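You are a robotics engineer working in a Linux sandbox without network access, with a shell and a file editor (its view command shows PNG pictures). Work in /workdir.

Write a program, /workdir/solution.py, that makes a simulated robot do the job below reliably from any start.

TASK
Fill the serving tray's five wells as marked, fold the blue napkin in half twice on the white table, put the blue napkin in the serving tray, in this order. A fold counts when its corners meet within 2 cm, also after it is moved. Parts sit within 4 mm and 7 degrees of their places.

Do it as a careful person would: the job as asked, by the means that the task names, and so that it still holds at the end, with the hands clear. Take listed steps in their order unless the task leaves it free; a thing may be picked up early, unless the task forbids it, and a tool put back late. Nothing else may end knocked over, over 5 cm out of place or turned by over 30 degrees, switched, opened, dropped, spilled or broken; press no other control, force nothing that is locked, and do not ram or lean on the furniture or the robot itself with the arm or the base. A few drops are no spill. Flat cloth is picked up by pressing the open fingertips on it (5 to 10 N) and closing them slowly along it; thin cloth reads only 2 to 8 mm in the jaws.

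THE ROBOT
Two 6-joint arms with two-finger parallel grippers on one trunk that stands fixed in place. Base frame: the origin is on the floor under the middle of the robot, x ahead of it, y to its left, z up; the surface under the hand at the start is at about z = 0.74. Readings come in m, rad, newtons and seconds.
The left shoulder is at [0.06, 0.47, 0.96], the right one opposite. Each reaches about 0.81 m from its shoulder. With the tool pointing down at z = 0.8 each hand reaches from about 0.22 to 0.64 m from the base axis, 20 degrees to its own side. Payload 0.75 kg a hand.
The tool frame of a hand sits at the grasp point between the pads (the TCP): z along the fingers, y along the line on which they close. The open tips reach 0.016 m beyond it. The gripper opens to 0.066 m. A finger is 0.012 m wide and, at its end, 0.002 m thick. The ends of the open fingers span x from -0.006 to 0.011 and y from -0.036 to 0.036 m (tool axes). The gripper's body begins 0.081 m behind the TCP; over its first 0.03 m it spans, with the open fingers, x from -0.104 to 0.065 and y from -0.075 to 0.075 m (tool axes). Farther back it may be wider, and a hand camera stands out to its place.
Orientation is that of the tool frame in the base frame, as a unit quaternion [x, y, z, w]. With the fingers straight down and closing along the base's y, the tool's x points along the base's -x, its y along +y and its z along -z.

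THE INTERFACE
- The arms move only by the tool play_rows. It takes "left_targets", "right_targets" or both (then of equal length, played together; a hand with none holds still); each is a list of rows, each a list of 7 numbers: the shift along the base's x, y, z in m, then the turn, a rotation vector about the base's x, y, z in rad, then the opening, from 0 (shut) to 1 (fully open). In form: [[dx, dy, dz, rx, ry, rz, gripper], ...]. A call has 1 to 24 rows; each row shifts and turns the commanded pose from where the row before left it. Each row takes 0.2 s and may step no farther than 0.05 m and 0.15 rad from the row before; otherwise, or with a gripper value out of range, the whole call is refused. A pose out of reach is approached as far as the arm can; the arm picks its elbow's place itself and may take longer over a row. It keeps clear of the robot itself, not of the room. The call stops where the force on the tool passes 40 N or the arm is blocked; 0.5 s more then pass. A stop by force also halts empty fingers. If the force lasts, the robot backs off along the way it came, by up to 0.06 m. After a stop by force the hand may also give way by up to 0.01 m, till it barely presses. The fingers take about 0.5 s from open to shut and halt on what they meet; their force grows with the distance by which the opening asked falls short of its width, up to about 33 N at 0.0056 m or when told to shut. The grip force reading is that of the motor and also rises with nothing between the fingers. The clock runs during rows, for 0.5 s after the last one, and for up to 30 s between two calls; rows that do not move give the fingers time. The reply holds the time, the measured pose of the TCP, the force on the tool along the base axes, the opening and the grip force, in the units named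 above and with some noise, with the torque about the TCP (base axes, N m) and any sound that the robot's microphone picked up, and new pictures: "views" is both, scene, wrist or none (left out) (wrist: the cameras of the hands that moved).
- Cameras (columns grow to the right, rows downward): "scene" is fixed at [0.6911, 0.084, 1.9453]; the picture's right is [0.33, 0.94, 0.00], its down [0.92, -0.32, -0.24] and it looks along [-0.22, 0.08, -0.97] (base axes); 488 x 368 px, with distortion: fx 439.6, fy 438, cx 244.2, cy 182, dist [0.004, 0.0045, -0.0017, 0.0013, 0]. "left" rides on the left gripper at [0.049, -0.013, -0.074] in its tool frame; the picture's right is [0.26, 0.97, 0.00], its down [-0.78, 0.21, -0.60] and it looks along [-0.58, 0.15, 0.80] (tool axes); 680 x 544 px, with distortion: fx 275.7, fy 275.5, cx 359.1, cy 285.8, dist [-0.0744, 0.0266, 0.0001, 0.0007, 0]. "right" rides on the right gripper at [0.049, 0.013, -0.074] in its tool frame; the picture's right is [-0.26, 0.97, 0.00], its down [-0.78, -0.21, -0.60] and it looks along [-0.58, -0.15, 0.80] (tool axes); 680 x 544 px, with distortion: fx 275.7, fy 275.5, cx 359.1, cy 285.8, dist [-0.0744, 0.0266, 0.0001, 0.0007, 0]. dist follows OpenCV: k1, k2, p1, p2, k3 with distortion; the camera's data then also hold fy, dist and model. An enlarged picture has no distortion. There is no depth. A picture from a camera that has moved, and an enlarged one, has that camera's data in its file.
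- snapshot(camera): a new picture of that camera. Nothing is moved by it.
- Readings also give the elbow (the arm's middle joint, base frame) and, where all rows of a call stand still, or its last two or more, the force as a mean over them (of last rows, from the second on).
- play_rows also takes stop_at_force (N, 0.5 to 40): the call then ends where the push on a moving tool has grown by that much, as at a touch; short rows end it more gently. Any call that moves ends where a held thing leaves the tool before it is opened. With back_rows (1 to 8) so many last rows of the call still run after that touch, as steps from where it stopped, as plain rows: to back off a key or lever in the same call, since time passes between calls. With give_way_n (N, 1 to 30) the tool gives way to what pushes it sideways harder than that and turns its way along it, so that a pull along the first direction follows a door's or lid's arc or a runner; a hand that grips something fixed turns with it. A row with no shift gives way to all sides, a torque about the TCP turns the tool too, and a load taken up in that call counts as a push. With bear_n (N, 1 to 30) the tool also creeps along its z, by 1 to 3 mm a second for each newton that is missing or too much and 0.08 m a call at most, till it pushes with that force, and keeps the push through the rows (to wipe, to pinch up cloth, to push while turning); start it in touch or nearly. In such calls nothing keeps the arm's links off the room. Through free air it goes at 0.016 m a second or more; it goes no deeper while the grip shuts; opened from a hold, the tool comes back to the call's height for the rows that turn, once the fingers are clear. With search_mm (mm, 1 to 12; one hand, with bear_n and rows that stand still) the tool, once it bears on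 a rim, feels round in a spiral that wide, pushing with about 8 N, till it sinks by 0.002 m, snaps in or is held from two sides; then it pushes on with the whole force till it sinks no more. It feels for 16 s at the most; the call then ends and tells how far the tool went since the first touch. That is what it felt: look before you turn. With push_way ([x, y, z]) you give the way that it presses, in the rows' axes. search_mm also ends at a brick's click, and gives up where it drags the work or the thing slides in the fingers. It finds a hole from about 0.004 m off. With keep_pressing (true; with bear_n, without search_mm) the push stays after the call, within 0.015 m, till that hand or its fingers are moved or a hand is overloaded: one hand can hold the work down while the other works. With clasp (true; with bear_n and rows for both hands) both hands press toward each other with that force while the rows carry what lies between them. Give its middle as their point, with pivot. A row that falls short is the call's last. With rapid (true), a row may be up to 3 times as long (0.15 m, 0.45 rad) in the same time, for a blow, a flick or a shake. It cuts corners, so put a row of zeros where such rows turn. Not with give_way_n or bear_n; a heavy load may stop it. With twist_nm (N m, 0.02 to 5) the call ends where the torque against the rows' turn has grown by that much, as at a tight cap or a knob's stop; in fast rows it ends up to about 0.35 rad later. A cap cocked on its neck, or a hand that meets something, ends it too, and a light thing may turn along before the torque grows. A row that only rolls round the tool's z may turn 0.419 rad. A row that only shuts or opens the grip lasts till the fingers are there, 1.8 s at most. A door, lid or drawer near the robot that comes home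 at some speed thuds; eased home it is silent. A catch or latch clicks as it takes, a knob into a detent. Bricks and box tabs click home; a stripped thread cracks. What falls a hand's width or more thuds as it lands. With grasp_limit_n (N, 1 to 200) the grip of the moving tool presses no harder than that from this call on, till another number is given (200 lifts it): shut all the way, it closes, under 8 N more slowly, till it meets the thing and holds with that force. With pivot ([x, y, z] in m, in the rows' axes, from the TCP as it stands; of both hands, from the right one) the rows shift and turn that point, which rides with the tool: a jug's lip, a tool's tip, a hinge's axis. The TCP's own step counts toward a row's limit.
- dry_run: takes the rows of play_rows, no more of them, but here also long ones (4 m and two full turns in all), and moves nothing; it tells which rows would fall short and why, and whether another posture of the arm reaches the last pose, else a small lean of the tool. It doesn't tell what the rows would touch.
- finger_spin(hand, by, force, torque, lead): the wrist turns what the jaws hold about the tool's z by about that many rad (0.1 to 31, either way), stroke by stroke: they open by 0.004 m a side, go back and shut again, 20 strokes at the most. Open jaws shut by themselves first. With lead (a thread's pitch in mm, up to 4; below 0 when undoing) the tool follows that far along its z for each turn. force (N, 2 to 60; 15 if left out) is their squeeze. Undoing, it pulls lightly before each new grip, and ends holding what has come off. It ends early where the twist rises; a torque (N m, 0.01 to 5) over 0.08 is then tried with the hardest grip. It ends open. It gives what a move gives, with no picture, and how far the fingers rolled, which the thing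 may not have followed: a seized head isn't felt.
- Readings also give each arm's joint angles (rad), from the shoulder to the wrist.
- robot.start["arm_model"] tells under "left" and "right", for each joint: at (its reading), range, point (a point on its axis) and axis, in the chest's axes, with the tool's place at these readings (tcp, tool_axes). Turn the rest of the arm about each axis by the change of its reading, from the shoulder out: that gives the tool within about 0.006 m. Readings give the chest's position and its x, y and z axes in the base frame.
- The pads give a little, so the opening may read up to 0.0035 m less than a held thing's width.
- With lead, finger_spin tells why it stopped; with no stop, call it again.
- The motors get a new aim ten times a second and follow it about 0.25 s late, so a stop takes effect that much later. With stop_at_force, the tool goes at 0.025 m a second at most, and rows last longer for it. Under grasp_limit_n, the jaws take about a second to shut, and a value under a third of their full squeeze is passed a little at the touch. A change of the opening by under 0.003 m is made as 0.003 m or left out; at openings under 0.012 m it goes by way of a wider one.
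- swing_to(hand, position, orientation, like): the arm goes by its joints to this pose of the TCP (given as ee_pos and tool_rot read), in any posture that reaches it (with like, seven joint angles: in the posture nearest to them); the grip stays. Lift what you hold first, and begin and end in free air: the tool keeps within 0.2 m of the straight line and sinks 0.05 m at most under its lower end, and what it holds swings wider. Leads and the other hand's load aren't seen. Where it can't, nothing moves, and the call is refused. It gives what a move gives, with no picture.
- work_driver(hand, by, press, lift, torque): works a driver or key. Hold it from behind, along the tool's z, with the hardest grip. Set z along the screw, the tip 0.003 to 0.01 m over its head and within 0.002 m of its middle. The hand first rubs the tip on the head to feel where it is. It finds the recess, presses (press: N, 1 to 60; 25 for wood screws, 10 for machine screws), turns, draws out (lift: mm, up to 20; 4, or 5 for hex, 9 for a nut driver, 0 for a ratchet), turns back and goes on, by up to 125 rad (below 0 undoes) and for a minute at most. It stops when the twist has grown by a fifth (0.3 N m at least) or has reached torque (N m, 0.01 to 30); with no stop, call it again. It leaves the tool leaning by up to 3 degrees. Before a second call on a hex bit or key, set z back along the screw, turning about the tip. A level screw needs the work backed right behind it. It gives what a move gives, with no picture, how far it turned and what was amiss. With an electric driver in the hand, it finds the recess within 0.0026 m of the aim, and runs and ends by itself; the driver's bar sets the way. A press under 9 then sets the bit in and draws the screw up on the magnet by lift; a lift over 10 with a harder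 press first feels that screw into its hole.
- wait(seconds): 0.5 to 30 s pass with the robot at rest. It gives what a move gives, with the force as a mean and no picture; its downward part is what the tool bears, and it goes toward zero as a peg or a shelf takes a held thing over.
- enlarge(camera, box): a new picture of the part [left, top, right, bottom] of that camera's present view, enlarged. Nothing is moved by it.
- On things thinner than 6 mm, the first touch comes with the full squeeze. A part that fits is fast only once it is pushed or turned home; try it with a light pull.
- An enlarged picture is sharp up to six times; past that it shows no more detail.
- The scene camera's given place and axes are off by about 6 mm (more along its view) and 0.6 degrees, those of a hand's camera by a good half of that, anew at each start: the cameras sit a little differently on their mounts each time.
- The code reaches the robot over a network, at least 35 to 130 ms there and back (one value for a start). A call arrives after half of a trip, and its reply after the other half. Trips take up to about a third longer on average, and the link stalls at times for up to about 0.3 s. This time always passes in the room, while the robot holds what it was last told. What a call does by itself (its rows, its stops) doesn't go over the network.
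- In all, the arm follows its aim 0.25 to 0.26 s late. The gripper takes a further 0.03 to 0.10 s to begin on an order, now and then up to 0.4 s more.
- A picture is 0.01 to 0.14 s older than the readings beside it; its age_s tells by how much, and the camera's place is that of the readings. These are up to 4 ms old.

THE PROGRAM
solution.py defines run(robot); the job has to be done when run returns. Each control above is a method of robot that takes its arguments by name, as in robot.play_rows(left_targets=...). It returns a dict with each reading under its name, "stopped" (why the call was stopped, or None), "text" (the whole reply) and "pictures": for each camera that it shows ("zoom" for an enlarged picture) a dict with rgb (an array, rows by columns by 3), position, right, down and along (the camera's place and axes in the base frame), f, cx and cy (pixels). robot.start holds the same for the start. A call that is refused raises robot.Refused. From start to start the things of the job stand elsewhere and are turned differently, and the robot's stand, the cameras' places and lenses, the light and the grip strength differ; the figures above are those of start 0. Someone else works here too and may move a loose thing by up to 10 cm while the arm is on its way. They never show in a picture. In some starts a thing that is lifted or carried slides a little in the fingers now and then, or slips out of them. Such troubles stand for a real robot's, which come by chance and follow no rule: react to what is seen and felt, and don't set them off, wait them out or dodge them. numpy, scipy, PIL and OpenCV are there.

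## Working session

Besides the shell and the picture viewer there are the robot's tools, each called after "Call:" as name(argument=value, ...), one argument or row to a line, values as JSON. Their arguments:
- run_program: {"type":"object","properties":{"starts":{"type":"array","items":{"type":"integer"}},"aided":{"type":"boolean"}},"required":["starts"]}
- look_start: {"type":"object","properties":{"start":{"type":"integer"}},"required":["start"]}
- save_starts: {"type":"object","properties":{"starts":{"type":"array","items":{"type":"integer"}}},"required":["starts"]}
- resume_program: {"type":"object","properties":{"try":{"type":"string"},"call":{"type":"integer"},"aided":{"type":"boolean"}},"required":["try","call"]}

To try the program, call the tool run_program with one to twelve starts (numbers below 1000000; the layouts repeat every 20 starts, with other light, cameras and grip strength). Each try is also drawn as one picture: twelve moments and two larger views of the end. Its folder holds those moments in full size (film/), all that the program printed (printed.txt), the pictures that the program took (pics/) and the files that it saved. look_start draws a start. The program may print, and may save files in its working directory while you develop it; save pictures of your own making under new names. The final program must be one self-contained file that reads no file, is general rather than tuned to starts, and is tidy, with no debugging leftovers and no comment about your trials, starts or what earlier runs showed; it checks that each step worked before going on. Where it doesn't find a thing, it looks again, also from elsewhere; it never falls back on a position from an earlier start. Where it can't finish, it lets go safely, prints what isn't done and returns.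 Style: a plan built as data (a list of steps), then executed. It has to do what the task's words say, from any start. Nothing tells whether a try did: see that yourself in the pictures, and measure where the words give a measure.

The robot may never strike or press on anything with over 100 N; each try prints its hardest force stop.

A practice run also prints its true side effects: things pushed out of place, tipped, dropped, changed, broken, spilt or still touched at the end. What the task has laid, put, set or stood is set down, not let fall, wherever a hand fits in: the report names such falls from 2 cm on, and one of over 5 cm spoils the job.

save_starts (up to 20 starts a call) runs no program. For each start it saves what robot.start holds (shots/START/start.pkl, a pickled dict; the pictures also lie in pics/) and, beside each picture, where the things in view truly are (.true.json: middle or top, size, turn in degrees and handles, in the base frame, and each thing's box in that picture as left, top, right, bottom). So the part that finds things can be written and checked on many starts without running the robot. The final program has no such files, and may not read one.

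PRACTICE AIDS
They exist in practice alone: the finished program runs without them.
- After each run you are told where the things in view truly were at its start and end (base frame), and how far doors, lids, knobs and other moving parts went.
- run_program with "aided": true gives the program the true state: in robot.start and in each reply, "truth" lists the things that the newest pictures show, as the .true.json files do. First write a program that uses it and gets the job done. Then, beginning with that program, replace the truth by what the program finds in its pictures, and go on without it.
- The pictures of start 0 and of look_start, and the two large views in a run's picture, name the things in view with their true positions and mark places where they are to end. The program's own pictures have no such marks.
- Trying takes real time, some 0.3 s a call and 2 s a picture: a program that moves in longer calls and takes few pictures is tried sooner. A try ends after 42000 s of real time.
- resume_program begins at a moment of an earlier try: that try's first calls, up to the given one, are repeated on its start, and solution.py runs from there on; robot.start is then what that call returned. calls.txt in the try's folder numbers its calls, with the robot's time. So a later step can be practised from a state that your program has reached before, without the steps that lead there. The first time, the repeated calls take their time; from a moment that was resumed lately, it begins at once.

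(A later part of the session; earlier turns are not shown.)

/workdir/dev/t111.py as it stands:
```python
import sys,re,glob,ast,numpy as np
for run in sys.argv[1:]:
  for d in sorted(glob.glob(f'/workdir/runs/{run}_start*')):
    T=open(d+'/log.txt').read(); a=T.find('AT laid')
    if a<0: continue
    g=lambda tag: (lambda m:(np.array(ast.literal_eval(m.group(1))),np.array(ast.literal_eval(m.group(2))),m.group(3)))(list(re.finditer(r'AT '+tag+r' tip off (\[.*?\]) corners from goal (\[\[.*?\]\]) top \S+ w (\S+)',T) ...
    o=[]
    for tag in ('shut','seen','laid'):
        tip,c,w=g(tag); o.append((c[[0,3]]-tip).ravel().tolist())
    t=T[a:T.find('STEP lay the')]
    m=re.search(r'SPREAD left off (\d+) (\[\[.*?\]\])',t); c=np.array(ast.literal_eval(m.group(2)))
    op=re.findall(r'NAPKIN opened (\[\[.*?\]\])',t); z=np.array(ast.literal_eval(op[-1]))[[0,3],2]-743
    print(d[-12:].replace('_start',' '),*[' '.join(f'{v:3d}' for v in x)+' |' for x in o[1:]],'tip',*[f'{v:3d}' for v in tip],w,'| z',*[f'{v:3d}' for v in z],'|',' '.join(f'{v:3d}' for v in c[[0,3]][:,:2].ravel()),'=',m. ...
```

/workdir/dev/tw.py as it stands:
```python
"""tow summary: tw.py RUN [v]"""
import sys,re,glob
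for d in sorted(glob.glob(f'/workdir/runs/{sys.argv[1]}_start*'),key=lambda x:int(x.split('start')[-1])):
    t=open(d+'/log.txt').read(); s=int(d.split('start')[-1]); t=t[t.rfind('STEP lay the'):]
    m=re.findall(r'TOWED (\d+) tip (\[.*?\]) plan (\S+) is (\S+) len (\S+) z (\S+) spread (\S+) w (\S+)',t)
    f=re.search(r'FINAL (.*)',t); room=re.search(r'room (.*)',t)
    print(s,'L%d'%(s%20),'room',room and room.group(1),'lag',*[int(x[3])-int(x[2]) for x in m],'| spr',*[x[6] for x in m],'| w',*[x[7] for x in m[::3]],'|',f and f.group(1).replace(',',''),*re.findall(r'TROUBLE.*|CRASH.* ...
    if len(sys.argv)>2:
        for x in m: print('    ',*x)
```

Call:
run_program(
  starts=[370,375,328,305,309,301,339,345,354,357,356,358],
  aided=true,
)

```text
start 370: the program ran to its end; ended at 375 s after 203 calls; force stops 0; side effects: none; picture: runs/094_start370/film.png
truly, at the start (base frame, m): serving tray middle [0.608, 0.373, 0.756], turned -12.0 degrees; juice glass middle [0.69, 0.347, 0.786], turned -12.0 degrees; green dip pot middle [0.627, 0.263, 0.769], turned -12.0 degrees; yellow butter pot middle [0.529, 0.283, 0.767], turned -12.0 degrees; white salt shaker middle [0.513, 0.383, 0.773], turned -12.0 degrees; black pepper shaker middle [0.597, 0.366, 0.773], turned -12.0 degrees; blue napkin middle [0.506, -0.069, 0.74], its own corners [[0.336, 0.132, 0.741], [0.309, -0.229, 0.741], [0.667, -0.263, 0.741], [0.695, 0.099, 0.741]], 100% lying open; white table top [0.57, 0.13, 0.74], turned -90.0 degrees; serving tray top [0.6, 0.333, 0.746], turned -12.0 degrees
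truly, at the end (base frame, m): serving tray middle [0.608, 0.373, 0.756], turned -11.0 degrees; juice glass middle [0.523, 0.521, 0.798], turned 0.0 degrees; green dip pot middle [0.591, 0.507, 0.781], turned 26.0 degrees; yellow butter pot middle [0.653, 0.494, 0.779], turned 84.0 degrees; white salt shaker middle [0.706, 0.483, 0.785], turned 31.0 degrees; black pepper shaker middle [0.752, 0.475, 0.785], turned -23.0 degrees; blue napkin middle [0.617, 0.316, 0.749], its own corners [[0.528, 0.229, 0.752], [0.528, 0.23, 0.747], [0.529, 0.234, 0.748], [0.529, 0.239, 0.749]], 26% lying open; white table top [0.57, 0.13, 0.74], turned -90.0 degrees; serving tray top [0.6, 0.333, 0.746], turned -11.0 degrees; yellow screw cap middle [0.33, -0.493, 0.757], turned 0.0 degrees; blue screw cap middle [0.33, -0.558, 0.757], turned 0.0 degrees; red screw cap middle [0.33, -0.428, 0.757], turned 0.0 degrees; green screw cap middle [0.33, -0.623, 0.757], turned 0.0 degrees; white dripper middle [0.405, -0.501, 0.76], turned 0.0 degrees; white dripper middle [0.405, -0.549, 0.76], turned 0.0 degrees; white dripper middle [0.405, -0.453, 0.76], turned 0.0 degrees
Trying again: the pepper shaker is caught on the rim.

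start 375: the program ran to its end; ended at 310 s after 166 calls; force stops 0; side effects: none; picture: runs/094_start375/film.png
truly, at the start (base frame, m): serving tray middle [0.538, 0.354, 0.756], turned 87.0 degrees; juice glass middle [0.553, 0.438, 0.786], turned 87.0 degrees; green dip pot middle [0.645, 0.388, 0.769], turned 87.0 degrees; yellow butter pot middle [0.639, 0.288, 0.767], turned 87.0 degrees; white salt shaker middle [0.543, 0.258, 0.773], turned 87.0 degrees; black pepper shaker middle [0.547, 0.343, 0.773], turned 87.0 degrees; blue napkin middle [0.495, -0.02, 0.74], its own corners [[0.311, 0.169, 0.741], [0.309, -0.194, 0.741], [0.67, -0.203, 0.741], [0.672, 0.161, 0.741]], 100% lying open; white table top [0.57, 0.13, 0.74], turned -90.0 degrees; serving tray top [0.579, 0.351, 0.746], turned 87.0 degrees
truly, at the end (base frame, m): serving tray middle [0.538, 0.354, 0.756], turned 87.0 degrees; juice glass middle [0.405, 0.249, 0.798], turned 57.0 degrees; green dip pot middle [0.406, 0.318, 0.781], turned 62.0 degrees; yellow butter pot middle [0.411, 0.38, 0.779], turned 105.0 degrees; white salt shaker middle [0.415, 0.433, 0.785], turned 133.0 degrees; black pepper shaker middle [0.416, 0.481, 0.785], turned 112.0 degrees; blue napkin middle [0.594, 0.356, 0.751], its own corners [[0.675, 0.256, 0.747], [0.674, 0.266, 0.747], [0.669, 0.266, 0.748], [0.664, 0.257, 0.747]], 24% lying open; white table top [0.57, 0.13, 0.74], turned -90.0 degrees; serving tray top [0.579, 0.351, 0.746], turned 87.0 degrees; yellow screw cap middle [0.33, -0.493, 0.757], turned 0.0 degrees; red screw cap middle [0.33, -0.428, 0.757], turned 0.0 degrees; blue screw cap middle [0.33, -0.558, 0.757], turned 0.0 degrees; green screw cap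 middle [0.33, -0.623, 0.757], turned 0.0 degrees; white dripper middle [0.405, -0.501, 0.76], turned 0.0 degrees; white dripper middle [0.405, -0.453, 0.76], turned 0.0 degrees; white dripper middle [0.405, -0.549, 0.76], turned 0.0 degrees
Trying again: the salt shaker or the tray has moved.

start 328: the program ran to its end; ended at 306 s after 165 calls; force stops 0; side effects: none; picture: runs/094_start328/film.png
truly, at the start (base frame, m): serving tray middle [0.453, 0.354, 0.756], turned -94.0 degrees; juice glass middle [0.437, 0.27, 0.786], turned -94.0 degrees; green dip pot middle [0.346, 0.321, 0.769], turned -94.0 degrees; yellow butter pot middle [0.352, 0.421, 0.767], turned -94.0 degrees; white salt shaker middle [0.449, 0.45, 0.773], turned -94.0 degrees; black pepper shaker middle [0.444, 0.365, 0.773], turned -94.0 degrees; blue napkin middle [0.424, -0.084, 0.74], its own corners [[0.265, 0.126, 0.741], [0.219, -0.234, 0.741], [0.575, -0.287, 0.741], [0.621, 0.074, 0.741]], 100% lying open; white table top [0.52, 0.08, 0.74], turned -90.0 degrees; serving tray top [0.412, 0.357, 0.746], turned -94.0 degrees
truly, at the end (base frame, m): serving tray middle [0.453, 0.354, 0.756], turned -94.0 degrees; juice glass middle [0.589, 0.457, 0.798], turned -72.0 degrees; green dip pot middle [0.584, 0.389, 0.781], turned -92.0 degrees; yellow butter pot middle [0.579, 0.326, 0.779], turned -94.0 degrees; white salt shaker middle [0.576, 0.273, 0.785], turned -105.0 degrees; black pepper shaker middle [0.574, 0.226, 0.785], turned -92.0 degrees; blue napkin middle [0.417, 0.356, 0.749], its own corners [[0.331, 0.272, 0.749], [0.324, 0.269, 0.747], [0.325, 0.273, 0.748], [0.33, 0.281, 0.749]], 27% lying open; white table top [0.52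, 0.08, 0.74], turned -90.0 degrees; serving tray top [0.412, 0.357, 0.746], turned -94.0 degrees; red screw cap middle [0.28, -0.478, 0.757], turned 0.0 degrees; yellow screw cap middle [0.28, -0.543, 0.757], turned 0.0 degrees; blue screw cap middle [0.28, -0.608, 0.757], turned 0.0 degrees; white dripper middle [0.355, -0.503, 0.76], turned 0.0 degrees; white dripper middle [0.355, -0.551, 0.76], turned 0.0 degrees; white dripper middle [0.355, -0.599, 0.76], turned 0.0 degrees; dripper stand middle [0.355, -0.575, 0.748], turned -90.0 degrees

start 305: the program ran to its end; ended at 288 s after 151 calls; force stops 0; side effects: none; picture: runs/094_start305/film.png
truly, at the start (base frame, m): serving tray middle [0.476, 0.392, 0.756], turned 81.0 degrees; juice glass middle [0.499, 0.475, 0.786], turned 81.0 degrees; green dip pot middle [0.586, 0.416, 0.769], turned 81.0 degrees; yellow butter pot middle [0.57, 0.317, 0.767], turned 81.0 degrees; white salt shaker middle [0.471, 0.297, 0.773], turned 81.0 degrees; black pepper shaker middle [0.484, 0.381, 0.773], turned 81.0 degrees; blue napkin middle [0.479, -0.053, 0.74], its own corners [[0.296, 0.136, 0.741], [0.293, -0.227, 0.741], [0.653, -0.236, 0.741], [0.656, 0.127, 0.741]], 100% lying open; white table top [0.57, 0.13, 0.74], turned -90.0 degrees; serving tray top [0.517, 0.386, 0.746], turned 81.0 degrees
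truly, at the end (base frame, m): serving tray middle [0.476, 0.392, 0.756], turned 81.0 degrees; juice glass middle [0.331, 0.302, 0.798], turned 45.0 degrees; green dip pot middle [0.342, 0.369, 0.781], turned 44.0 degrees; yellow butter pot middle [0.352, 0.432, 0.779], turned 93.0 degrees; white salt shaker middle [0.361, 0.483, 0.785], turned 105.0 degrees; black pepper shaker middle [0.367, 0.53, 0.785], turned 106.0 degrees; blue napkin middle [0.529, 0.39, 0.749], its own corners [[0.609, 0.294, 0.75], [0.602, 0.288, 0.747], [0.597, 0.29, 0.748], [0.596, 0.294, 0.749]], 26% lying open; white table top [0.57, 0.13, 0.74], turned -90.0 degrees; serving tray top [0.517, 0.386, 0.746], turned 81.0 degrees; yellow screw cap middle [0.33, -0.493, 0.757], turned 0.0 degrees; red screw cap middle [0.33, -0.428, 0.757], turned 0.0 degrees; blue screw cap middle [0.33, -0.558, 0.757], turned 0.0 degrees; white dripper middle [0.405, -0.501, 0.76], turned 0.0 degrees; green screw cap middle [0.33, -0.623, 0.757], turned 0.0 degrees; white dripper middle [0.405, -0.453, 0.76], turned 0.0 degrees; white dripper middle [0.405, -0.549, 0.76], turned 0.0 degrees

start 309: the program ran to its end; ended at 382 s after 204 calls; force stops 0; side effects: none; picture: runs/094_start309/film.png
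truly, at the start (base frame, m): serving tray middle [0.446, 0.347, 0.756], turned -91.0 degrees; juice glass middle [0.434, 0.262, 0.786], turned -91.0 degrees; green dip pot middle [0.34, 0.309, 0.769], turned -91.0 degrees; yellow butter pot middle [0.342, 0.409, 0.767], turned -91.0 degrees; white salt shaker middle [0.438, 0.442, 0.773], turned -91.0 degrees; black pepper shaker middle [0.436, 0.357, 0.773], turned -91.0 degrees; blue napkin middle [0.462, -0.107, 0.74], its own corners [[0.293, 0.095, 0.741], [0.264, -0.267, 0.741], [0.623, -0.302, 0.741], [0.651, 0.06, 0.741]], 100% lying open; white table top [0.52, 0.08, 0.74], turned -90.0 degrees; serving tray top [0.405, 0.348, 0.746], turned -91.0 degrees
truly, at the end (base frame, m): serving tray middle [0.442, 0.349, 0.756], turned -92.0 degrees; juice glass middle [0.574, 0.457, 0.798], turned -68.0 degrees; green dip pot middle [0.572, 0.387, 0.781], turned -96.0 degrees; yellow butter pot middle [0.569, 0.324, 0.779], turned -91.0 degrees; white salt shaker middle [0.565, 0.272, 0.785], turned -109.0 degrees; black pepper shaker middle [0.566, 0.224, 0.785], turned -82.0 degrees; blue napkin middle [0.404, 0.346, 0.749], its own corners [[0.319, 0.257, 0.748], [0.312, 0.259, 0.747], [0.314, 0.261, 0.748], [0.317, 0.268, 0.749]], 26% lying open; white table top [0.52, 0.08, 0.74], turned -90.0 degrees; serving tray top [0.4, 0.351, 0.746], turned -92.0 degrees; red screw cap middle [0.28, -0.478, 0.757], turned 0.0 degrees; yellow screw cap middle [0.28, -0.543, 0.757], turned 0.0 degrees; white dripper middle [0.355, -0.503, 0.76], turned 0.0 degrees; blue screw cap middle [0.28, -0.608, 0.757], turned 0.0 degrees; white dripper middle [0.355, -0.551, 0.76], turned 0.0 degrees; white dripper middle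 [0.355, -0.599, 0.76], turned 0.0 degrees; dripper stand middle [0.355, -0.575, 0.748], turned -90.0 degrees
Trying again: the pepper shaker or the tray has moved.
Trying again: the pepper shaker is caught on the rim.

start 301: the program ran to its end; ended at 350 s after 182 calls; force stops 0; side effects: none; picture: runs/094_start301/film.png
truly, at the start (base frame, m): serving tray middle [0.503, 0.396, 0.756], turned -98.0 degrees; juice glass middle [0.481, 0.313, 0.786], turned -98.0 degrees; green dip pot middle [0.393, 0.371, 0.769], turned -98.0 degrees; yellow butter pot middle [0.407, 0.47, 0.767], turned -98.0 degrees; white salt shaker middle [0.506, 0.492, 0.773], turned -98.0 degrees; black pepper shaker middle [0.494, 0.407, 0.773], turned -98.0 degrees; blue napkin middle [0.485, -0.081, 0.74], its own corners [[0.329, 0.131, 0.741], [0.28, -0.227, 0.741], [0.633, -0.286, 0.741], [0.685, 0.074, 0.741]], 100% lying open; white table top [0.52, 0.13, 0.74], turned -90.0 degrees; serving tray top [0.462, 0.402, 0.746], turned -98.0 degrees
truly, at the end (base frame, m): serving tray middle [0.504, 0.396, 0.756], turned -98.0 degrees; juice glass middle [0.647, 0.491, 0.798], turned -87.0 degrees; green dip pot middle [0.638, 0.421, 0.781], turned -98.0 degrees; yellow butter pot middle [0.629, 0.358, 0.779], turned -99.0 degrees; white salt shaker middle [0.623, 0.306, 0.785], turned -109.0 degrees; black pepper shaker middle [0.616, 0.259, 0.785], turned -134.0 degrees; blue napkin middle [0.467, 0.4, 0.749], its own corners [[0.37, 0.326, 0.748], [0.367, 0.325, 0.747], [0.365, 0.327, 0.747], [0.371, 0.336, 0.749]], 27% lying open; white table top [0.52, 0.13, 0.74], turned -90.0 degrees; serving tray top [0.463, 0.402, 0.746],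 turned -98.0 degrees; yellow screw cap middle [0.28, -0.493, 0.757], turned 0.0 degrees; blue screw cap middle [0.28, -0.558, 0.757], turned 0.0 degrees; red screw cap middle [0.28, -0.428, 0.757], turned 0.0 degrees; white dripper middle [0.355, -0.501, 0.76], turned 0.0 degrees; white dripper middle [0.355, -0.549, 0.76], turned 0.0 degrees; green screw cap middle [0.28, -0.623, 0.757], turned 0.0 degrees; white dripper middle [0.355, -0.453, 0.76], turned 0.0 degrees
Trying again: the pepper shaker or the tray has moved.

start 339: the program ran to its end; ended at 293 s after 149 calls; force stops 0; side effects: none; picture: runs/094_start339/film.png
truly, at the start (base frame, m): serving tray middle [0.567, 0.369, 0.756], turned 71.0 degrees; juice glass middle [0.604, 0.446, 0.786], turned 71.0 degrees; green dip pot middle [0.679, 0.372, 0.769], turned 71.0 degrees; yellow butter pot middle [0.646, 0.278, 0.767], turned 71.0 degrees; white salt shaker middle [0.545, 0.276, 0.773], turned 71.0 degrees; black pepper shaker middle [0.573, 0.356, 0.773], turned 71.0 degrees; blue napkin middle [0.527, -0.059, 0.74], its own corners [[0.355, 0.141, 0.741], [0.331, -0.221, 0.741], [0.69, -0.252, 0.741], [0.714, 0.11, 0.741]], 100% lying open; white table top [0.57, 0.13, 0.74], turned -90.0 degrees; serving tray top [0.606, 0.356, 0.746], turned 71.0 degrees; red screw cap middle [0.33, -0.428, 0.757], turned 0.0 degrees
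truly, at the end (base frame, m): serving tray middle [0.567, 0.369, 0.756], turned 71.0 degrees; juice glass middle [0.408, 0.306, 0.798], turned 47.0 degrees; green dip pot middle [0.431, 0.37, 0.781], turned 27.0 degrees; yellow butter pot middle [0.452, 0.43, 0.779], turned 100.0 degrees; white salt shaker middle [0.469, 0.48, 0.785], turned 96.0 degrees; black pepper shaker middle [0.487, 0.525, 0.785], turned 95.0 degrees; blue napkin middle [0.608, 0.356, 0.749], its own corners [[0.655, 0.242, 0.749], [0.655, 0.242, 0.747], [0.65, 0.241, 0.747], [0.648, 0.244, 0.749]], 26% lying open; white table top [0.57, 0.13, 0.74], turned -90.0 degrees; serving tray top [0.606, 0.356, 0.746], turned 71.0 degrees; yellow screw cap middle [0.33, -0.493, 0.757], turned 0.0 degrees; blue screw cap middle [0.33, -0.558, 0.757], turned 0.0 degrees; red screw cap middle [0.33, -0.428, 0.757], turned 0.0 degrees; green screw cap middle [0.33, -0.623, 0.757], turned 0.0 degrees; white dripper middle [0.405, -0.501, 0.76], turned 0.0 degrees; white dripper middle [0.405, -0.549, 0.76], turned 0.0 degrees; dripper stand middle [0.405, -0.525, 0.748], turned -90.0 degrees

start 345: the program ran to its end; ended at 288 s after 154 calls; force stops 0; side effects: none; picture: runs/094_start345/film.png
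truly, at the start (base frame, m): serving tray middle [0.476, 0.392, 0.756], turned 81.0 degrees; juice glass middle [0.499, 0.475, 0.786], turned 81.0 degrees; green dip pot middle [0.586, 0.416, 0.769], turned 81.0 degrees; yellow butter pot middle [0.57, 0.317, 0.767], turned 81.0 degrees; white salt shaker middle [0.471, 0.297, 0.773], turned 81.0 degrees; black pepper shaker middle [0.484, 0.381, 0.773], turned 81.0 degrees; blue napkin middle [0.479, -0.053, 0.74], its own corners [[0.296, 0.136, 0.741], [0.293, -0.227, 0.741], [0.653, -0.236, 0.741], [0.656, 0.127, 0.741]], 100% lying open; white table top [0.57, 0.13, 0.74], turned -90.0 degrees; serving tray top [0.517, 0.386, 0.746], turned 81.0 degrees
truly, at the end (base frame, m): serving tray middle [0.476, 0.392, 0.756], turned 81.0 degrees; juice glass middle [0.333, 0.302, 0.798], turned 44.0 degrees; green dip pot middle [0.342, 0.37, 0.781], turned 45.0 degrees; yellow butter pot middle [0.352, 0.432, 0.779], turned 94.0 degrees; white salt shaker middle [0.359, 0.484, 0.785], turned 119.0 degrees; black pepper shaker middle [0.369, 0.532, 0.785], turned 104.0 degrees; blue napkin middle [0.519, 0.389, 0.749], its own corners [[0.592, 0.291, 0.748], [0.589, 0.284, 0.747], [0.588, 0.285, 0.748], [0.581, 0.292, 0.749]], 26% lying open; white table top [0.57, 0.13, 0.74], turned -90.0 degrees; serving tray top [0.517, 0.386, 0.746], turned 81.0 degrees; yellow screw cap middle [0.33, -0.493, 0.757], turned 0.0 degrees; blue screw cap middle [0.33, -0.558, 0.757], turned 0.0 degrees; red screw cap middle [0.33, -0.428, 0.757], turned 0.0 degrees; green screw cap middle [0.33, -0.623, 0.757], turned 0.0 degrees; white dripper middle [0.405, -0.549, 0.76], turned 0.0 degrees; dripper stand middle [0.405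, -0.525, 0.748], turned -90.0 degrees; white dripper middle [0.405, -0.597, 0.76], turned 0.0 degrees

start 354: the program ran to its end; ended at 372 s after 199 calls; force stops 0; side effects: none; picture: runs/094_start354/film.png
truly, at the start (base frame, m): serving tray middle [0.528, 0.38, 0.756], turned -174.0 degrees; juice glass middle [0.442, 0.38, 0.786], turned -174.0 degrees; green dip pot middle [0.476, 0.48, 0.769], turned -174.0 degrees; yellow butter pot middle [0.576, 0.491, 0.767], turned -174.0 degrees; white salt shaker middle [0.621, 0.4, 0.773], turned -174.0 degrees; black pepper shaker middle [0.537, 0.391, 0.773], turned -174.0 degrees; blue napkin middle [0.434, -0.046, 0.74], its own corners [[0.232, 0.123, 0.741], [0.268, -0.239, 0.741], [0.627, -0.209, 0.741], [0.59, 0.152, 0.741]], 100% lying open; white table top [0.52, 0.13, 0.74], turned -90.0 degrees; serving tray top [0.523, 0.421, 0.746], turned -174.0 degrees
truly, at the end (base frame, m): serving tray middle [0.528, 0.38, 0.756], turned -174.0 degrees; juice glass middle [0.653, 0.264, 0.798], turned -174.0 degrees; green dip pot middle [0.585, 0.258, 0.781], turned 150.0 degrees; yellow butter pot middle [0.521, 0.25, 0.779], turned 163.0 degrees; white salt shaker middle [0.47, 0.244, 0.785], turned 161.0 degrees; black pepper shaker middle [0.425, 0.247, 0.788], turned 165.0 degrees; blue napkin middle [0.528, 0.417, 0.75], its own corners [[0.444, 0.326, 0.748], [0.459, 0.308, 0.748], [0.453, 0.326, 0.747], [0.444, 0.337, 0.748]], 27% lying open; white table top [0.52, 0.13, 0.74], turned -90.0 degrees; serving tray top [0.523, 0.421, 0.746], turned -174.0 degrees; yellow screw cap middle [0.28, -0.493, 0.757], turned 0.0 degrees; red screw cap middle [0.28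, -0.428, 0.757], turned 0.0 degrees; blue screw cap middle [0.28, -0.558, 0.757], turned 0.0 degrees; white dripper middle [0.355, -0.501, 0.76], turned 0.0 degrees; white dripper middle [0.355, -0.453, 0.76], turned 0.0 degrees; white dripper middle [0.355, -0.549, 0.76], turned 0.0 degrees; green screw cap middle [0.28, -0.623, 0.757], turned 0.0 degrees
Trying again: the pepper shaker or the tray has moved.

start 357: the program ran to its end; ended at 320 s after 171 calls; force stops 0; side effects: none; picture: runs/094_start357/film.png
truly, at the start (base frame, m): serving tray middle [0.561, 0.351, 0.756], turned 78.0 degrees; juice glass middle [0.588, 0.432, 0.786], turned 78.0 degrees; green dip pot middle [0.672, 0.369, 0.769], turned 78.0 degrees; yellow butter pot middle [0.652, 0.271, 0.767], turned 78.0 degrees; white salt shaker middle [0.552, 0.256, 0.773], turned 78.0 degrees; black pepper shaker middle [0.569, 0.339, 0.773], turned 78.0 degrees; blue napkin middle [0.495, -0.02, 0.74], its own corners [[0.311, 0.169, 0.741], [0.309, -0.194, 0.741], [0.67, -0.203, 0.741], [0.672, 0.161, 0.741]], 100% lying open; white table top [0.57, 0.13, 0.74], turned -90.0 degrees; serving tray top [0.602, 0.343, 0.746], turned 78.0 degrees
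truly, at the end (base frame, m): serving tray middle [0.561, 0.351, 0.756], turned 78.0 degrees; juice glass middle [0.415, 0.267, 0.798], turned 54.0 degrees; green dip pot middle [0.427, 0.334, 0.781], turned 44.0 degrees; yellow butter pot middle [0.44, 0.397, 0.779], turned 92.0 degrees; white salt shaker middle [0.451, 0.45, 0.785], turned 103.0 degrees; black pepper shaker middle [0.459, 0.495, 0.785], turned 103.0 degrees; blue napkin middle [0.615, 0.348, 0.749], its own corners [[0.69, 0.248, 0.748], [0.685, 0.245, 0.747], [0.681, 0.247, 0.748], [0.679, 0.249, 0.749]], 26% lying open; white table top [0.57, 0.13, 0.74], turned -90.0 degrees; serving tray top [0.602, 0.343, 0.746], turned 78.0 degrees; yellow screw cap middle [0.33, -0.493, 0.757], turned 0.0 degrees; blue screw cap middle [0.33, -0.558, 0.757], turned 0.0 degrees; red screw cap middle [0.33, -0.428, 0.757], turned 0.0 degrees; green screw cap middle [0.33, -0.623, 0.757], turned 0.0 degrees; white dripper middle [0.405, -0.501, 0.76], turned 0.0 degrees; white dripper middle [0.405, -0.453, 0.76], turned 0.0 degrees; white dripper middle [0.405, -0.549, 0.76], turned 0.0 degrees

start 356: the program ran to its end; ended at 403 s after 211 calls; force stops 0; side effects: none; picture: runs/094_start356/film.png
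truly, at the start (base frame, m): serving tray middle [0.528, 0.376, 0.756], turned -81.0 degrees; juice glass middle [0.53, 0.291, 0.786], turned -81.0 degrees; green dip pot middle [0.43, 0.321, 0.769], turned -81.0 degrees; yellow butter pot middle [0.415, 0.42, 0.767], turned -81.0 degrees; white salt shaker middle [0.504, 0.469, 0.773], turned -81.0 degrees; black pepper shaker middle [0.516, 0.385, 0.773], turned -81.0 degrees; blue napkin middle [0.451, -0.076, 0.74], its own corners [[0.287, 0.13, 0.741], [0.25, -0.231, 0.741], [0.607, -0.275, 0.741], [0.644, 0.086, 0.741]], 100% lying open; white table top [0.52, 0.13, 0.74], turned -90.0 degrees; serving tray top [0.487, 0.37, 0.746], turned -81.0 degrees
truly, at the end (base frame, m): serving tray middle [0.53, 0.376, 0.756], turned -81.0 degrees; juice glass middle [0.64, 0.506, 0.798], turned -58.0 degrees; green dip pot middle [0.65, 0.438, 0.781], turned 51.0 degrees; yellow butter pot middle [0.66, 0.375, 0.779], turned -72.0 degrees; white salt shaker middle [0.668, 0.323, 0.785], turned -114.0 degrees; black pepper shaker middle [0.673, 0.274, 0.785], turned -93.0 degrees; blue napkin middle [0.486, 0.367, 0.75], its own corners [[0.412, 0.271, 0.75], [0.411, 0.268, 0.747], [0.412, 0.271, 0.748], [0.413, 0.275, 0.749]], 26% lying open; white table top [0.52, 0.13, 0.74], turned -90.0 degrees; serving tray top [0.489, 0.369, 0.746], turned -81.0 degrees; yellow screw cap middle [0.28, -0.493, 0.757], turned 0.0 degrees; blue screw cap middle [0.28, -0.558, 0.757], turned 0.0 degrees; red screw cap middle [0.28, -0.428, 0.757], turned 0.0 degrees; white dripper middle [0.355, -0.501, 0.76], turned 0.0 degrees; green screw cap middle [0.28, -0.623, 0.757], turned 0.0 degrees; white dripper middle [0.355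, -0.549, 0.76], turned 0.0 degrees; white dripper middle [0.355, -0.453, 0.76], turned 0.0 degrees
Trying again: the pepper shaker is caught on the rim.

start 358: the program ran to its end; ended at 387 s after 204 calls; force stops 0; side effects: none; picture: runs/094_start358/film.png
truly, at the start (base frame, m): serving tray middle [0.462, 0.382, 0.756], turned -13.0 degrees; juice glass middle [0.543, 0.354, 0.786], turned -13.0 degrees; green dip pot middle [0.478, 0.271, 0.769], turned -13.0 degrees; yellow butter pot middle [0.381, 0.293, 0.767], turned -13.0 degrees; white salt shaker middle [0.367, 0.393, 0.773], turned -13.0 degrees; black pepper shaker middle [0.45, 0.374, 0.773], turned -13.0 degrees; blue napkin middle [0.491, -0.081, 0.74], its own corners [[0.293, 0.093, 0.741], [0.32, -0.269, 0.741], [0.679, -0.249, 0.741], [0.652, 0.113, 0.741]], 100% lying open; white table top [0.57, 0.13, 0.74], turned -90.0 degrees; serving tray top [0.453, 0.342, 0.746], turned -13.0 degrees
truly, at the end (base frame, m): serving tray middle [0.462, 0.382, 0.756], turned -13.0 degrees; juice glass middle [0.38, 0.531, 0.798], turned 13.0 degrees; green dip pot middle [0.447, 0.516, 0.781], turned 47.0 degrees; yellow butter pot middle [0.509, 0.503, 0.779], turned 35.0 degrees; white salt shaker middle [0.561, 0.491, 0.785], turned 1.0 degrees; black pepper shaker middle [0.607, 0.48, 0.785], turned 0.0 degrees; blue napkin middle [0.457, 0.34, 0.749], its own corners [[0.356, 0.267, 0.749], [0.349, 0.274, 0.747], [0.352, 0.279, 0.748], [0.359, 0.278, 0.749]], 26% lying open; white table top [0.57, 0.13, 0.74], turned -90.0 degrees; serving tray top [0.453, 0.342, 0.746], turned -13.0 degrees; yellow screw cap middle [0.33, -0.493, 0.757], turned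 0.0 degrees; blue screw cap middle [0.33, -0.558, 0.757], turned 0.0 degrees; red screw cap middle [0.33, -0.428, 0.757], turned 0.0 degrees; green screw cap middle [0.33, -0.623, 0.757], turned 0.0 degrees; white dripper middle [0.405, -0.501, 0.76], turned 0.0 degrees; white dripper middle [0.405, -0.549, 0.76], turned 0.0 degrees; dripper stand middle [0.405, -0.525, 0.748], turned -90.0 degrees
Trying again: the butter pot or the tray has moved.
Trying again: the butter pot or the tray has moved.
```

```bash
cd /workdir; python3 dev/tw.py 094; python3 dev/t111.py 094
```

```text
301 L1 room 41 70 lag 1 1 2 -7 -3 -3 -2 | spr 9 9 9 9 12 11 12 | w 4.2 3.9 3.9 | seated 5 margins [48 23] [47 21] sides [183 187] off [1 0] turn 1
305 L5 room 42 70 lag 0 -1 3 9 9 8 7 | spr 14 14 13 14 14 13 13 | w 2.3 2.3 2.3 | seated 5 margins [54 8] [45 34] sides [187 182] off [13 -6] turn -1
309 L9 room 41 70 lag 0 3 -2 -6 -1 0 1 | spr 10 9 9 10 12 12 12 | w 3.8 3.4 3.4 | seated 5 margins [49 22] [43 20] sides [183 185] off [3 -2] turn 3
328 L8 room 40 70 lag 0 1 -1 -7 -3 -1 1 | spr 9 7 7 8 16 14 14 | w 4.6 2.5 2.5 | seated 5 margins [47 23] [47 16] sides [182 185] off [2 3] turn 3
339 L19 room 43 70 lag 0 -3 0 6 3 3 0 | spr 7 7 7 7 9 9 8 | w 4.1 3.4 3.7 | seated 5 margins [45 17] [47 21] sides [184 185] off [1 -2] turn -3
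345 L5 room 44 70 lag 1 0 3 6 4 3 3 | spr 11 10 10 9 11 11 12 | w 5.1 2.7 2.7 | seated 5 margins [48 22] [46 26] sides [181 188] off [1 -1] turn -1
354 L14 room 40 170 lag 3 3 10 3 0 -2 0 | spr 13 14 12 17 29 30 32 | w 2.8 2.8 2.9 | seated 4 margins [49 26] [54 17] sides [179 187] off [5 -2] turn 0 TROUBLE a part has left its well
356 L16 room 42 70 lag 1 -2 -4 -7 -8 -4 -2 | spr 8 7 8 8 9 6 8 | w 3.5 3.0 3.2 | seated 5 margins [49 18] [49 27] sides [182 183] off [-2 -5] turn 2
357 L17 room 45 70 lag 1 0 4 18 11 11 8 | spr 10 9 10 9 13 10 11 | w 3.2 2.8 3.2 | seated 5 margins [54 9] [40 33] sides [185 182] off [13 -3] turn 3
358 L18 room 40 70 lag 0 2 0 -4 1 -1 0 | spr 12 10 11 10 14 15 13 | w 3.2 3.0 3.2 | seated 5 margins [52 19] [47 22] sides [179 185] off [3 0] turn 2
370 L10 room 38 70 lag 0 7 11 13 12 13 12 | spr 9 10 10 9 11 11 11 | w 2.2 2.2 2.2 | seated 5 margins [59 1] [17 26] sides [178 184] off [23 6] turn 12
375 L15 room 41 70 lag 2 2 4 13 8 9 6 | spr 14 14 14 14 16 15 14 | w 3.8 3.8 3.8 | seated 5 margins [52 12] [48 36] sides [182 182] off [10 -7] turn 0
094 301  29  23  16  21  18  17 |  30  23  13  22  16  17 | tip -27  42  13 2.1 | z   0   0 |   4   1  -3   1 = 7
094 305  39  26   7  20  20  16 |  37  28   4  21  16  17 | tip -26  42  12 2.1 | z   0   0 |  17   8   1   6 = 20
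094 309  36  27  12  24  22  17 |  33  31   8  24  18  20 | tip -29  41  16 1.9 | z  -1   0 |  11   1  -1   0 = 12
094 328  35  24  17  25  19  17 |  33  22  14  24  16  17 | tip -30  42  14 1.9 | z  -1  -1 |   7   3  -2   1 = 10
094 339  29  28  16  22  21  17 |  28  29  15  20  21  18 | tip -27  41  16 1.7 | z  -1  -1 |   7  -3  -1  -4 = 9
094 345  32  27  15  22  20  18 |  32  24  17  22  19  19 | tip -28  41  13 2.0 | z  -1   0 |   8   5  -3   2 = 11
094 354  34  26  14  22  21  15 |  32  28   8  22  20  14 | tip -30  42  14 1.9 | z  21  27 |   7  -8  -4  -9 = 13
094 356  30  28  16  25  23  16 |  31  24  18  26  18  17 | tip -29  42  14 1.9 | z   0  -1 |   1  -3  -2  -2 = 7
094 357  33  21  16  22  17  17 |  32  23  12  21  16  18 | tip -27  43  13 2.0 | z  -2  -1 |   9   1  -1   0 = 11
094 358  37  27  14  25  22  14 |  37  24  15  26  16  18 | tip -28  42  14 2.0 | z  -2  -1 |  12   3   1   2 = 14
094 370  31  24  15  21  19  17 |  26  29   8  22  18  15 | tip -27  41  14 2.0 | z   4   0 |   8   1  -1  -1 = 10
094 375  34  21  18  21  16  19 |  24  28   9  20  17  18 | tip -28  40  17 1.9 | z  -2  -2 |   7 -10  -4 -11 = 13
```

```bash
cd /workdir && cp -r src dev/src_094; sed -n '/STEP lay the/,$p' runs/094_start354/log.txt | grep -v "seated?\|^\[" | cut -c1-190; sed -n '/STEP lay the/,$p' runs/094_start354/log.txt | grep "seated?" | tail -10; ls runs/094_start354/pics | grep png | tail -32 | tr '\n' ' '; sed -n '/^def top_match/,/^def spot_part/p' src/d_tray_see.py | head -90; grep -n "MATCH =\|MATCH, " src/d_tray_see.py
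```

```text
STEP lay the napkin in the tray 173
    tray fit 294 0.69 [-4.6 -2.5 -0.   0.   0.   5.9]
    square [188, 180]
SPREAD before carry 13 [[8, -8, 2], [0, 3, 1], [0, -3, 1], [-3, -10, 2]] at [562, -85] top 0.767 0.26
    stack [457, -23] [188, 180] 12.188636498427837
    bearings left 99 0.8 2.4 [ 0.9  0.8  2.1 -2.7 -2.9  1.8] [0.7 0.7 0.5]
    pressed left [ 1.7 -1.   2.8] [-0.1 -0.1 -0.2]
    closed left [-0.8 -2.7  4.1] [-0.5 -0.4 -0. ] WIDTH 2.8
    NAPKIN closed [[556, -79, 743], [554, -71, 741], [554, -75, 741], [547, -82, 742]] 0.761 0.25 d03 d12 d01 d23 d02 d13 10 4 8 10 5 13
    room 40 170
TOWED 0 tip [389, 17, 4] plan 147 is 150 len 205 z 2 spread 13 w 2.8
TOWED 7 tip [416, 96, 107] plan 118 is 121 len 143 z 2 spread 14 w 2.8
TOWED 15 tip [429, 191, 172] plan 101 is 111 len 64 z 1 spread 12 w 2.8
TOWED 23 tip [440, 284, 169] plan 91 is 94 len 122 z 1 spread 17 w 2.8
TOWED 31 tip [468, 376, 127] plan 82 is 82 len 177 z 38 spread 29 w 2.8
TOWED 39 tip [529, 444, 72] plan 64 is 62 len 175 z 28 spread 30 w 2.8
TOWED 46 tip [593, 479, 21] plan 51 is 51 len 205 z 8 spread 32 w 2.9
    NAPKIN opened [[444, 326, 748], [459, 308, 748], [453, 326, 747], [444, 337, 748]] 0.78 0.27 d03 d12 d01 d23 d02 d13 11 19 23 14 9 33
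STEP see that the salt shaker still stands upright 191
    bearings left 207 0.91 0.8 [ 0.4 -0.2 -0.6  1.3  0.4  0.2] [ 0.2 -0.1  0. ]
UPRIGHT? salt shaker [np.float64(0.88), np.float32(0.68)] [0]
STEP see that the pepper shaker still stands upright 192
    bearings left 230 0.92 0.9 [ 0.4 -0.2 -0.5  1.5  1.9  0.8] [ 0.2 -0.1  0.1]
UPRIGHT? pepper shaker [np.float64(0.19), np.float32(0.41)] [25]
STEP check the filled tray 193
    tray fit 297 0.7 [ -2.8  -0.   -0.    0.    0.  -18.3]
    spotted pepper shaker spot_standing True 0.32 [474.6 332.9 799.5]
    ends [(0.5, 0.41, 52, 90), (1.08, 0.32, -118, 54)]
    ends [(0.1, 0.45, -174, 90), (0.05, 0.43, 8, 90)]
    spotted pepper shaker spot_lying True 0.37 [563.  313.3 759. ]
    spotted pepper shaker spot_standing False 0.49 [444.5 249.4 825.5]
    ends [(0.37, 0.53, -108, 90), (0.71, 0.47, 83, 90)]
    ends [(0.2, 0.54, -173, 90), (0.1, 0.51, 5, 90)]
    spotted pepper shaker spot_lying False 0.36 [457.8 281.7 785. ]
    square [179, 187]
SPREAD END 33 [[-12, 9, 8], [3, -9, 8], [-3, 9, 7], [-12, 20, 8]] at [470, 312] top 0.78 0.27
FINAL seated 4 margins [49, 26] [54, 17] sides [179, 187] off [5, -2] turn 0
TROUBLE a part has left its well
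    seated? butter pot 0.67 [-1.  -0.4]
    seated? dip pot 0.6 [-0.7  0.8]
    seated? salt shaker 0.58 [ 1.8 -0. ]
    seated? pepper shaker 0.6 [0.  0.1]
    seated? juice glass 0.51 [-1.6 -0.8]
    seated? butter pot 0.66 [-1.  -0.4]
    seated? dip pot 0.6 [-0.7  0.8]
    seated? salt shaker 0.59 [1.9 0.1]
    seated? pepper shaker 0.07 [-3. -1.]
    seated? juice glass 0.51 [-1.6 -0.8]
191_right.png 191_scene.png 192_left.png 192_right.png 192_scene.png 193_right.png 194_right.png 196_left.png 197_left.png 202_scene.png 203_zoom.png 205_scene.png 206_zoom.png 208_scene.png 209_zoom.png 210_left.png 212_left.png 213_left.png 214_left.png 215_left.png 217_left.png 218_left.png 219_left.png 220_left.png 221_left.png 222_left.png 223_left.png 224_left.png 227_scene.png 228_zoom.png 230_scene.png 231_zoom.png def top_match(view, part, frame, steps, width):
    """How well the picture shows the part's top after each of these steps from the frame at its middle; 1 is best.

    The top is lighter than what lies beside it, unless that is white.
    """
    radii = part.radius + np.array([-width, width, width - part.wall, -width - part.wall][:4 if part.wall else 2])
    colours, seen = circle_colours(view, frame, steps, radii, 36)
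    hues = colours[:, 0, :, ::2] - colours[:, 0, :, 1:2]
    light = colours[..., 1:].mean(-1) if part.hue[1] > -0.1 else colours[..., 1]
    beside_white = colours[:, 1::2].min(-1) > np.log(WHITE_SHARE * view.white)
    rises = (light[:, ::2] - light[:, 1::2]) * np.where(beside_white, -1, 1)
    rise = np.maximum(np.tanh(rises / part.contrast), -0.4).mean(1)
    return (rise * np.exp(-((hues - part.hue) ** 2).sum(-1) / 0.3) * seen).sum(1) / np.maximum(seen.sum(1), 22)


def outline(view, part, frame, count=48):
    """Points round the part as the camera sees it with its top at the frame, and the directions that lead out of it."""
    rims = apply(frame, np.r_[part.radius * ring(32), part.foot * ring(32) - UP * part.height])
    hull = rims[cv2.convexHull(view.project(rims).astype(np.float32), returnPoints=False)[:, 0]]
    hull = np.r_[hull, hull[:1]]
    ways = np.r_[0, np.cumsum(np.linalg.norm(np.diff(view.project(hull), axis=0), axis=1))]
    points = np.stack([np.interp(np.arange(count) * ways[-1] / count, ways, values) for values in hull.T], 1)
    return points, unit(np.cross(np.roll(points, -1, 0) - np.roll(points, 1, 0), points - view.camera[:3, 3]))


def stepped(points, frame, steps):
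    """The points after each of these small steps of the frame."""
    return points + steps[:, None, :3] + np.cross(steps[:, None, 3:], points - frame[:3, 3])


def outline_colours(view, part, frame, steps, width):
    """The log colours just inside and outside the part's outline after each of the steps, and which are in view."""
    points, outward = outline(view, part, frame)
    pixels = [view.project(stepped(points, frame, steps) + side * width * outward) for side in (-1, 1)]
    return *(np.log(view.colour(each) + 8) for each in pixels), view.sees(pixels[1])


def outline_match(view, part, frame, steps, width):
    """How well the picture shows the part's outline after each of the steps, against any background."""
    inner, outer, seen = outline_colours(view, part, frame, steps, 0.7 * width)
    return (np.tanh(np.linalg.norm(inner - outer, axis=-1) / 0.5) * seen).sum(1) / np.maximum(seen.sum(1), 24)


def shows_top(view, part, top):
    """Whether the camera sees enough of the part's top to place it; a cap that is seen nearly edge-on does not do."""
    return part.wall or unit(view.camera[:3, 3] - top[:3, 3]) @ top[:3, 2] > 0.4


def close_match(view, part, frame, steps, width):
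    """Like top_match, but from near by: by both edges of a rim, or by the holes in a cap."""
    if part.wall:
        radii = part.radius + 0.45 * np.array([width, -width] * 2) - [0, 0, part.wall, part.wall]
        colours, _ = circle_colours(view, frame, steps, radii, 48)
        return np.tanh(np.linalg.norm(colours[:, ::2] - colours[:, 1::2], axis=-1) / (2 * part.contrast)).mean((1, 2))
    colours, _ = circle_colours(view, frame @ pose(UP * CAP_RISE), steps, HOLE_RING + np.array([0, -0.002, 0.002]), 48)
    light = colours.mean(-1)
    dark = np.tanh((light[:, 1:].min(1) - light[:, 0]) / 0.5)
    dark -= np.maximum(np.roll(dark, 3, 1), np.roll(dark, -3, 1)).clip(0)
    return dark.clip(0).reshape(len(steps), part.holes, -1).mean(1).max(1)


def hue_match(view, part, colours):
    """Near 1 for those of the log colours that have the hue of the part's side."""
    colours = colours - np.log(view.whites + 8)
    astray = colours[..., ::2] - colours[..., 1:2] - part.hue
    return np.exp(-(astray ** 2).sum(-1) / (0.1 + 0.3 * np.dot(part.hue, part.hue)))


def tint_match(view, part, frame, steps):
    """What the glass adds to its match after each step by greying the brown tray; in dim light its rim is faint."""
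    if part is not GLASS:
        return np.zeros(len(steps))
    inner, outer, _ = outline_colours(view, part, frame, steps, 0.003)
    browner = (outer - inner) @ [1, -0.5, -0.5]
    return 0.4 * (np.tanh(browner / 0.08) * hue_match(view, part, inner)).mean(1) - 0.1


def side_points(view, part, top, angles, depths):
    """Points on the part's side, at these angles from where it faces the camera and these depths below its top."""
    facing = heading(apply(inverse(top), view.camera[:3, 3]))
    return apply(top, [part.foot * level(facing + angle) - UP * depth for angle in angles for depth in depths])


def side_match(view, part, frame, steps, width):
    """How well the picture shows the lying part after each of the steps: by its hue, its outline and a shaker's cap."""
    inner, outer, _ = outline_colours(view, part, frame, steps, width + 0.002)
    change = inner - outer - 0.85 * (inner - outer).mean(-1, keepdims=True)
    depths = np.r_[0.003, 0.006, np.linspace(0.3, 0.85, 4) * part.height]
    points = side_points(view, part, frame, np.linspace(-0.8, 0.8, 5), depths)
    colours = np.log(view.colour(view.project(stepped(points, frame, steps))) + 8).reshape(len(steps), 5, -1, 3)
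32:FAINT_MATCH, LEAST_MATCH, FAIR_MATCH, SURE_MATCH, WHITE_SHARE = 0.22, 0.3, 0.38, 0.68, 0.8
339:    best = (LEAST_MATCH, None)
```

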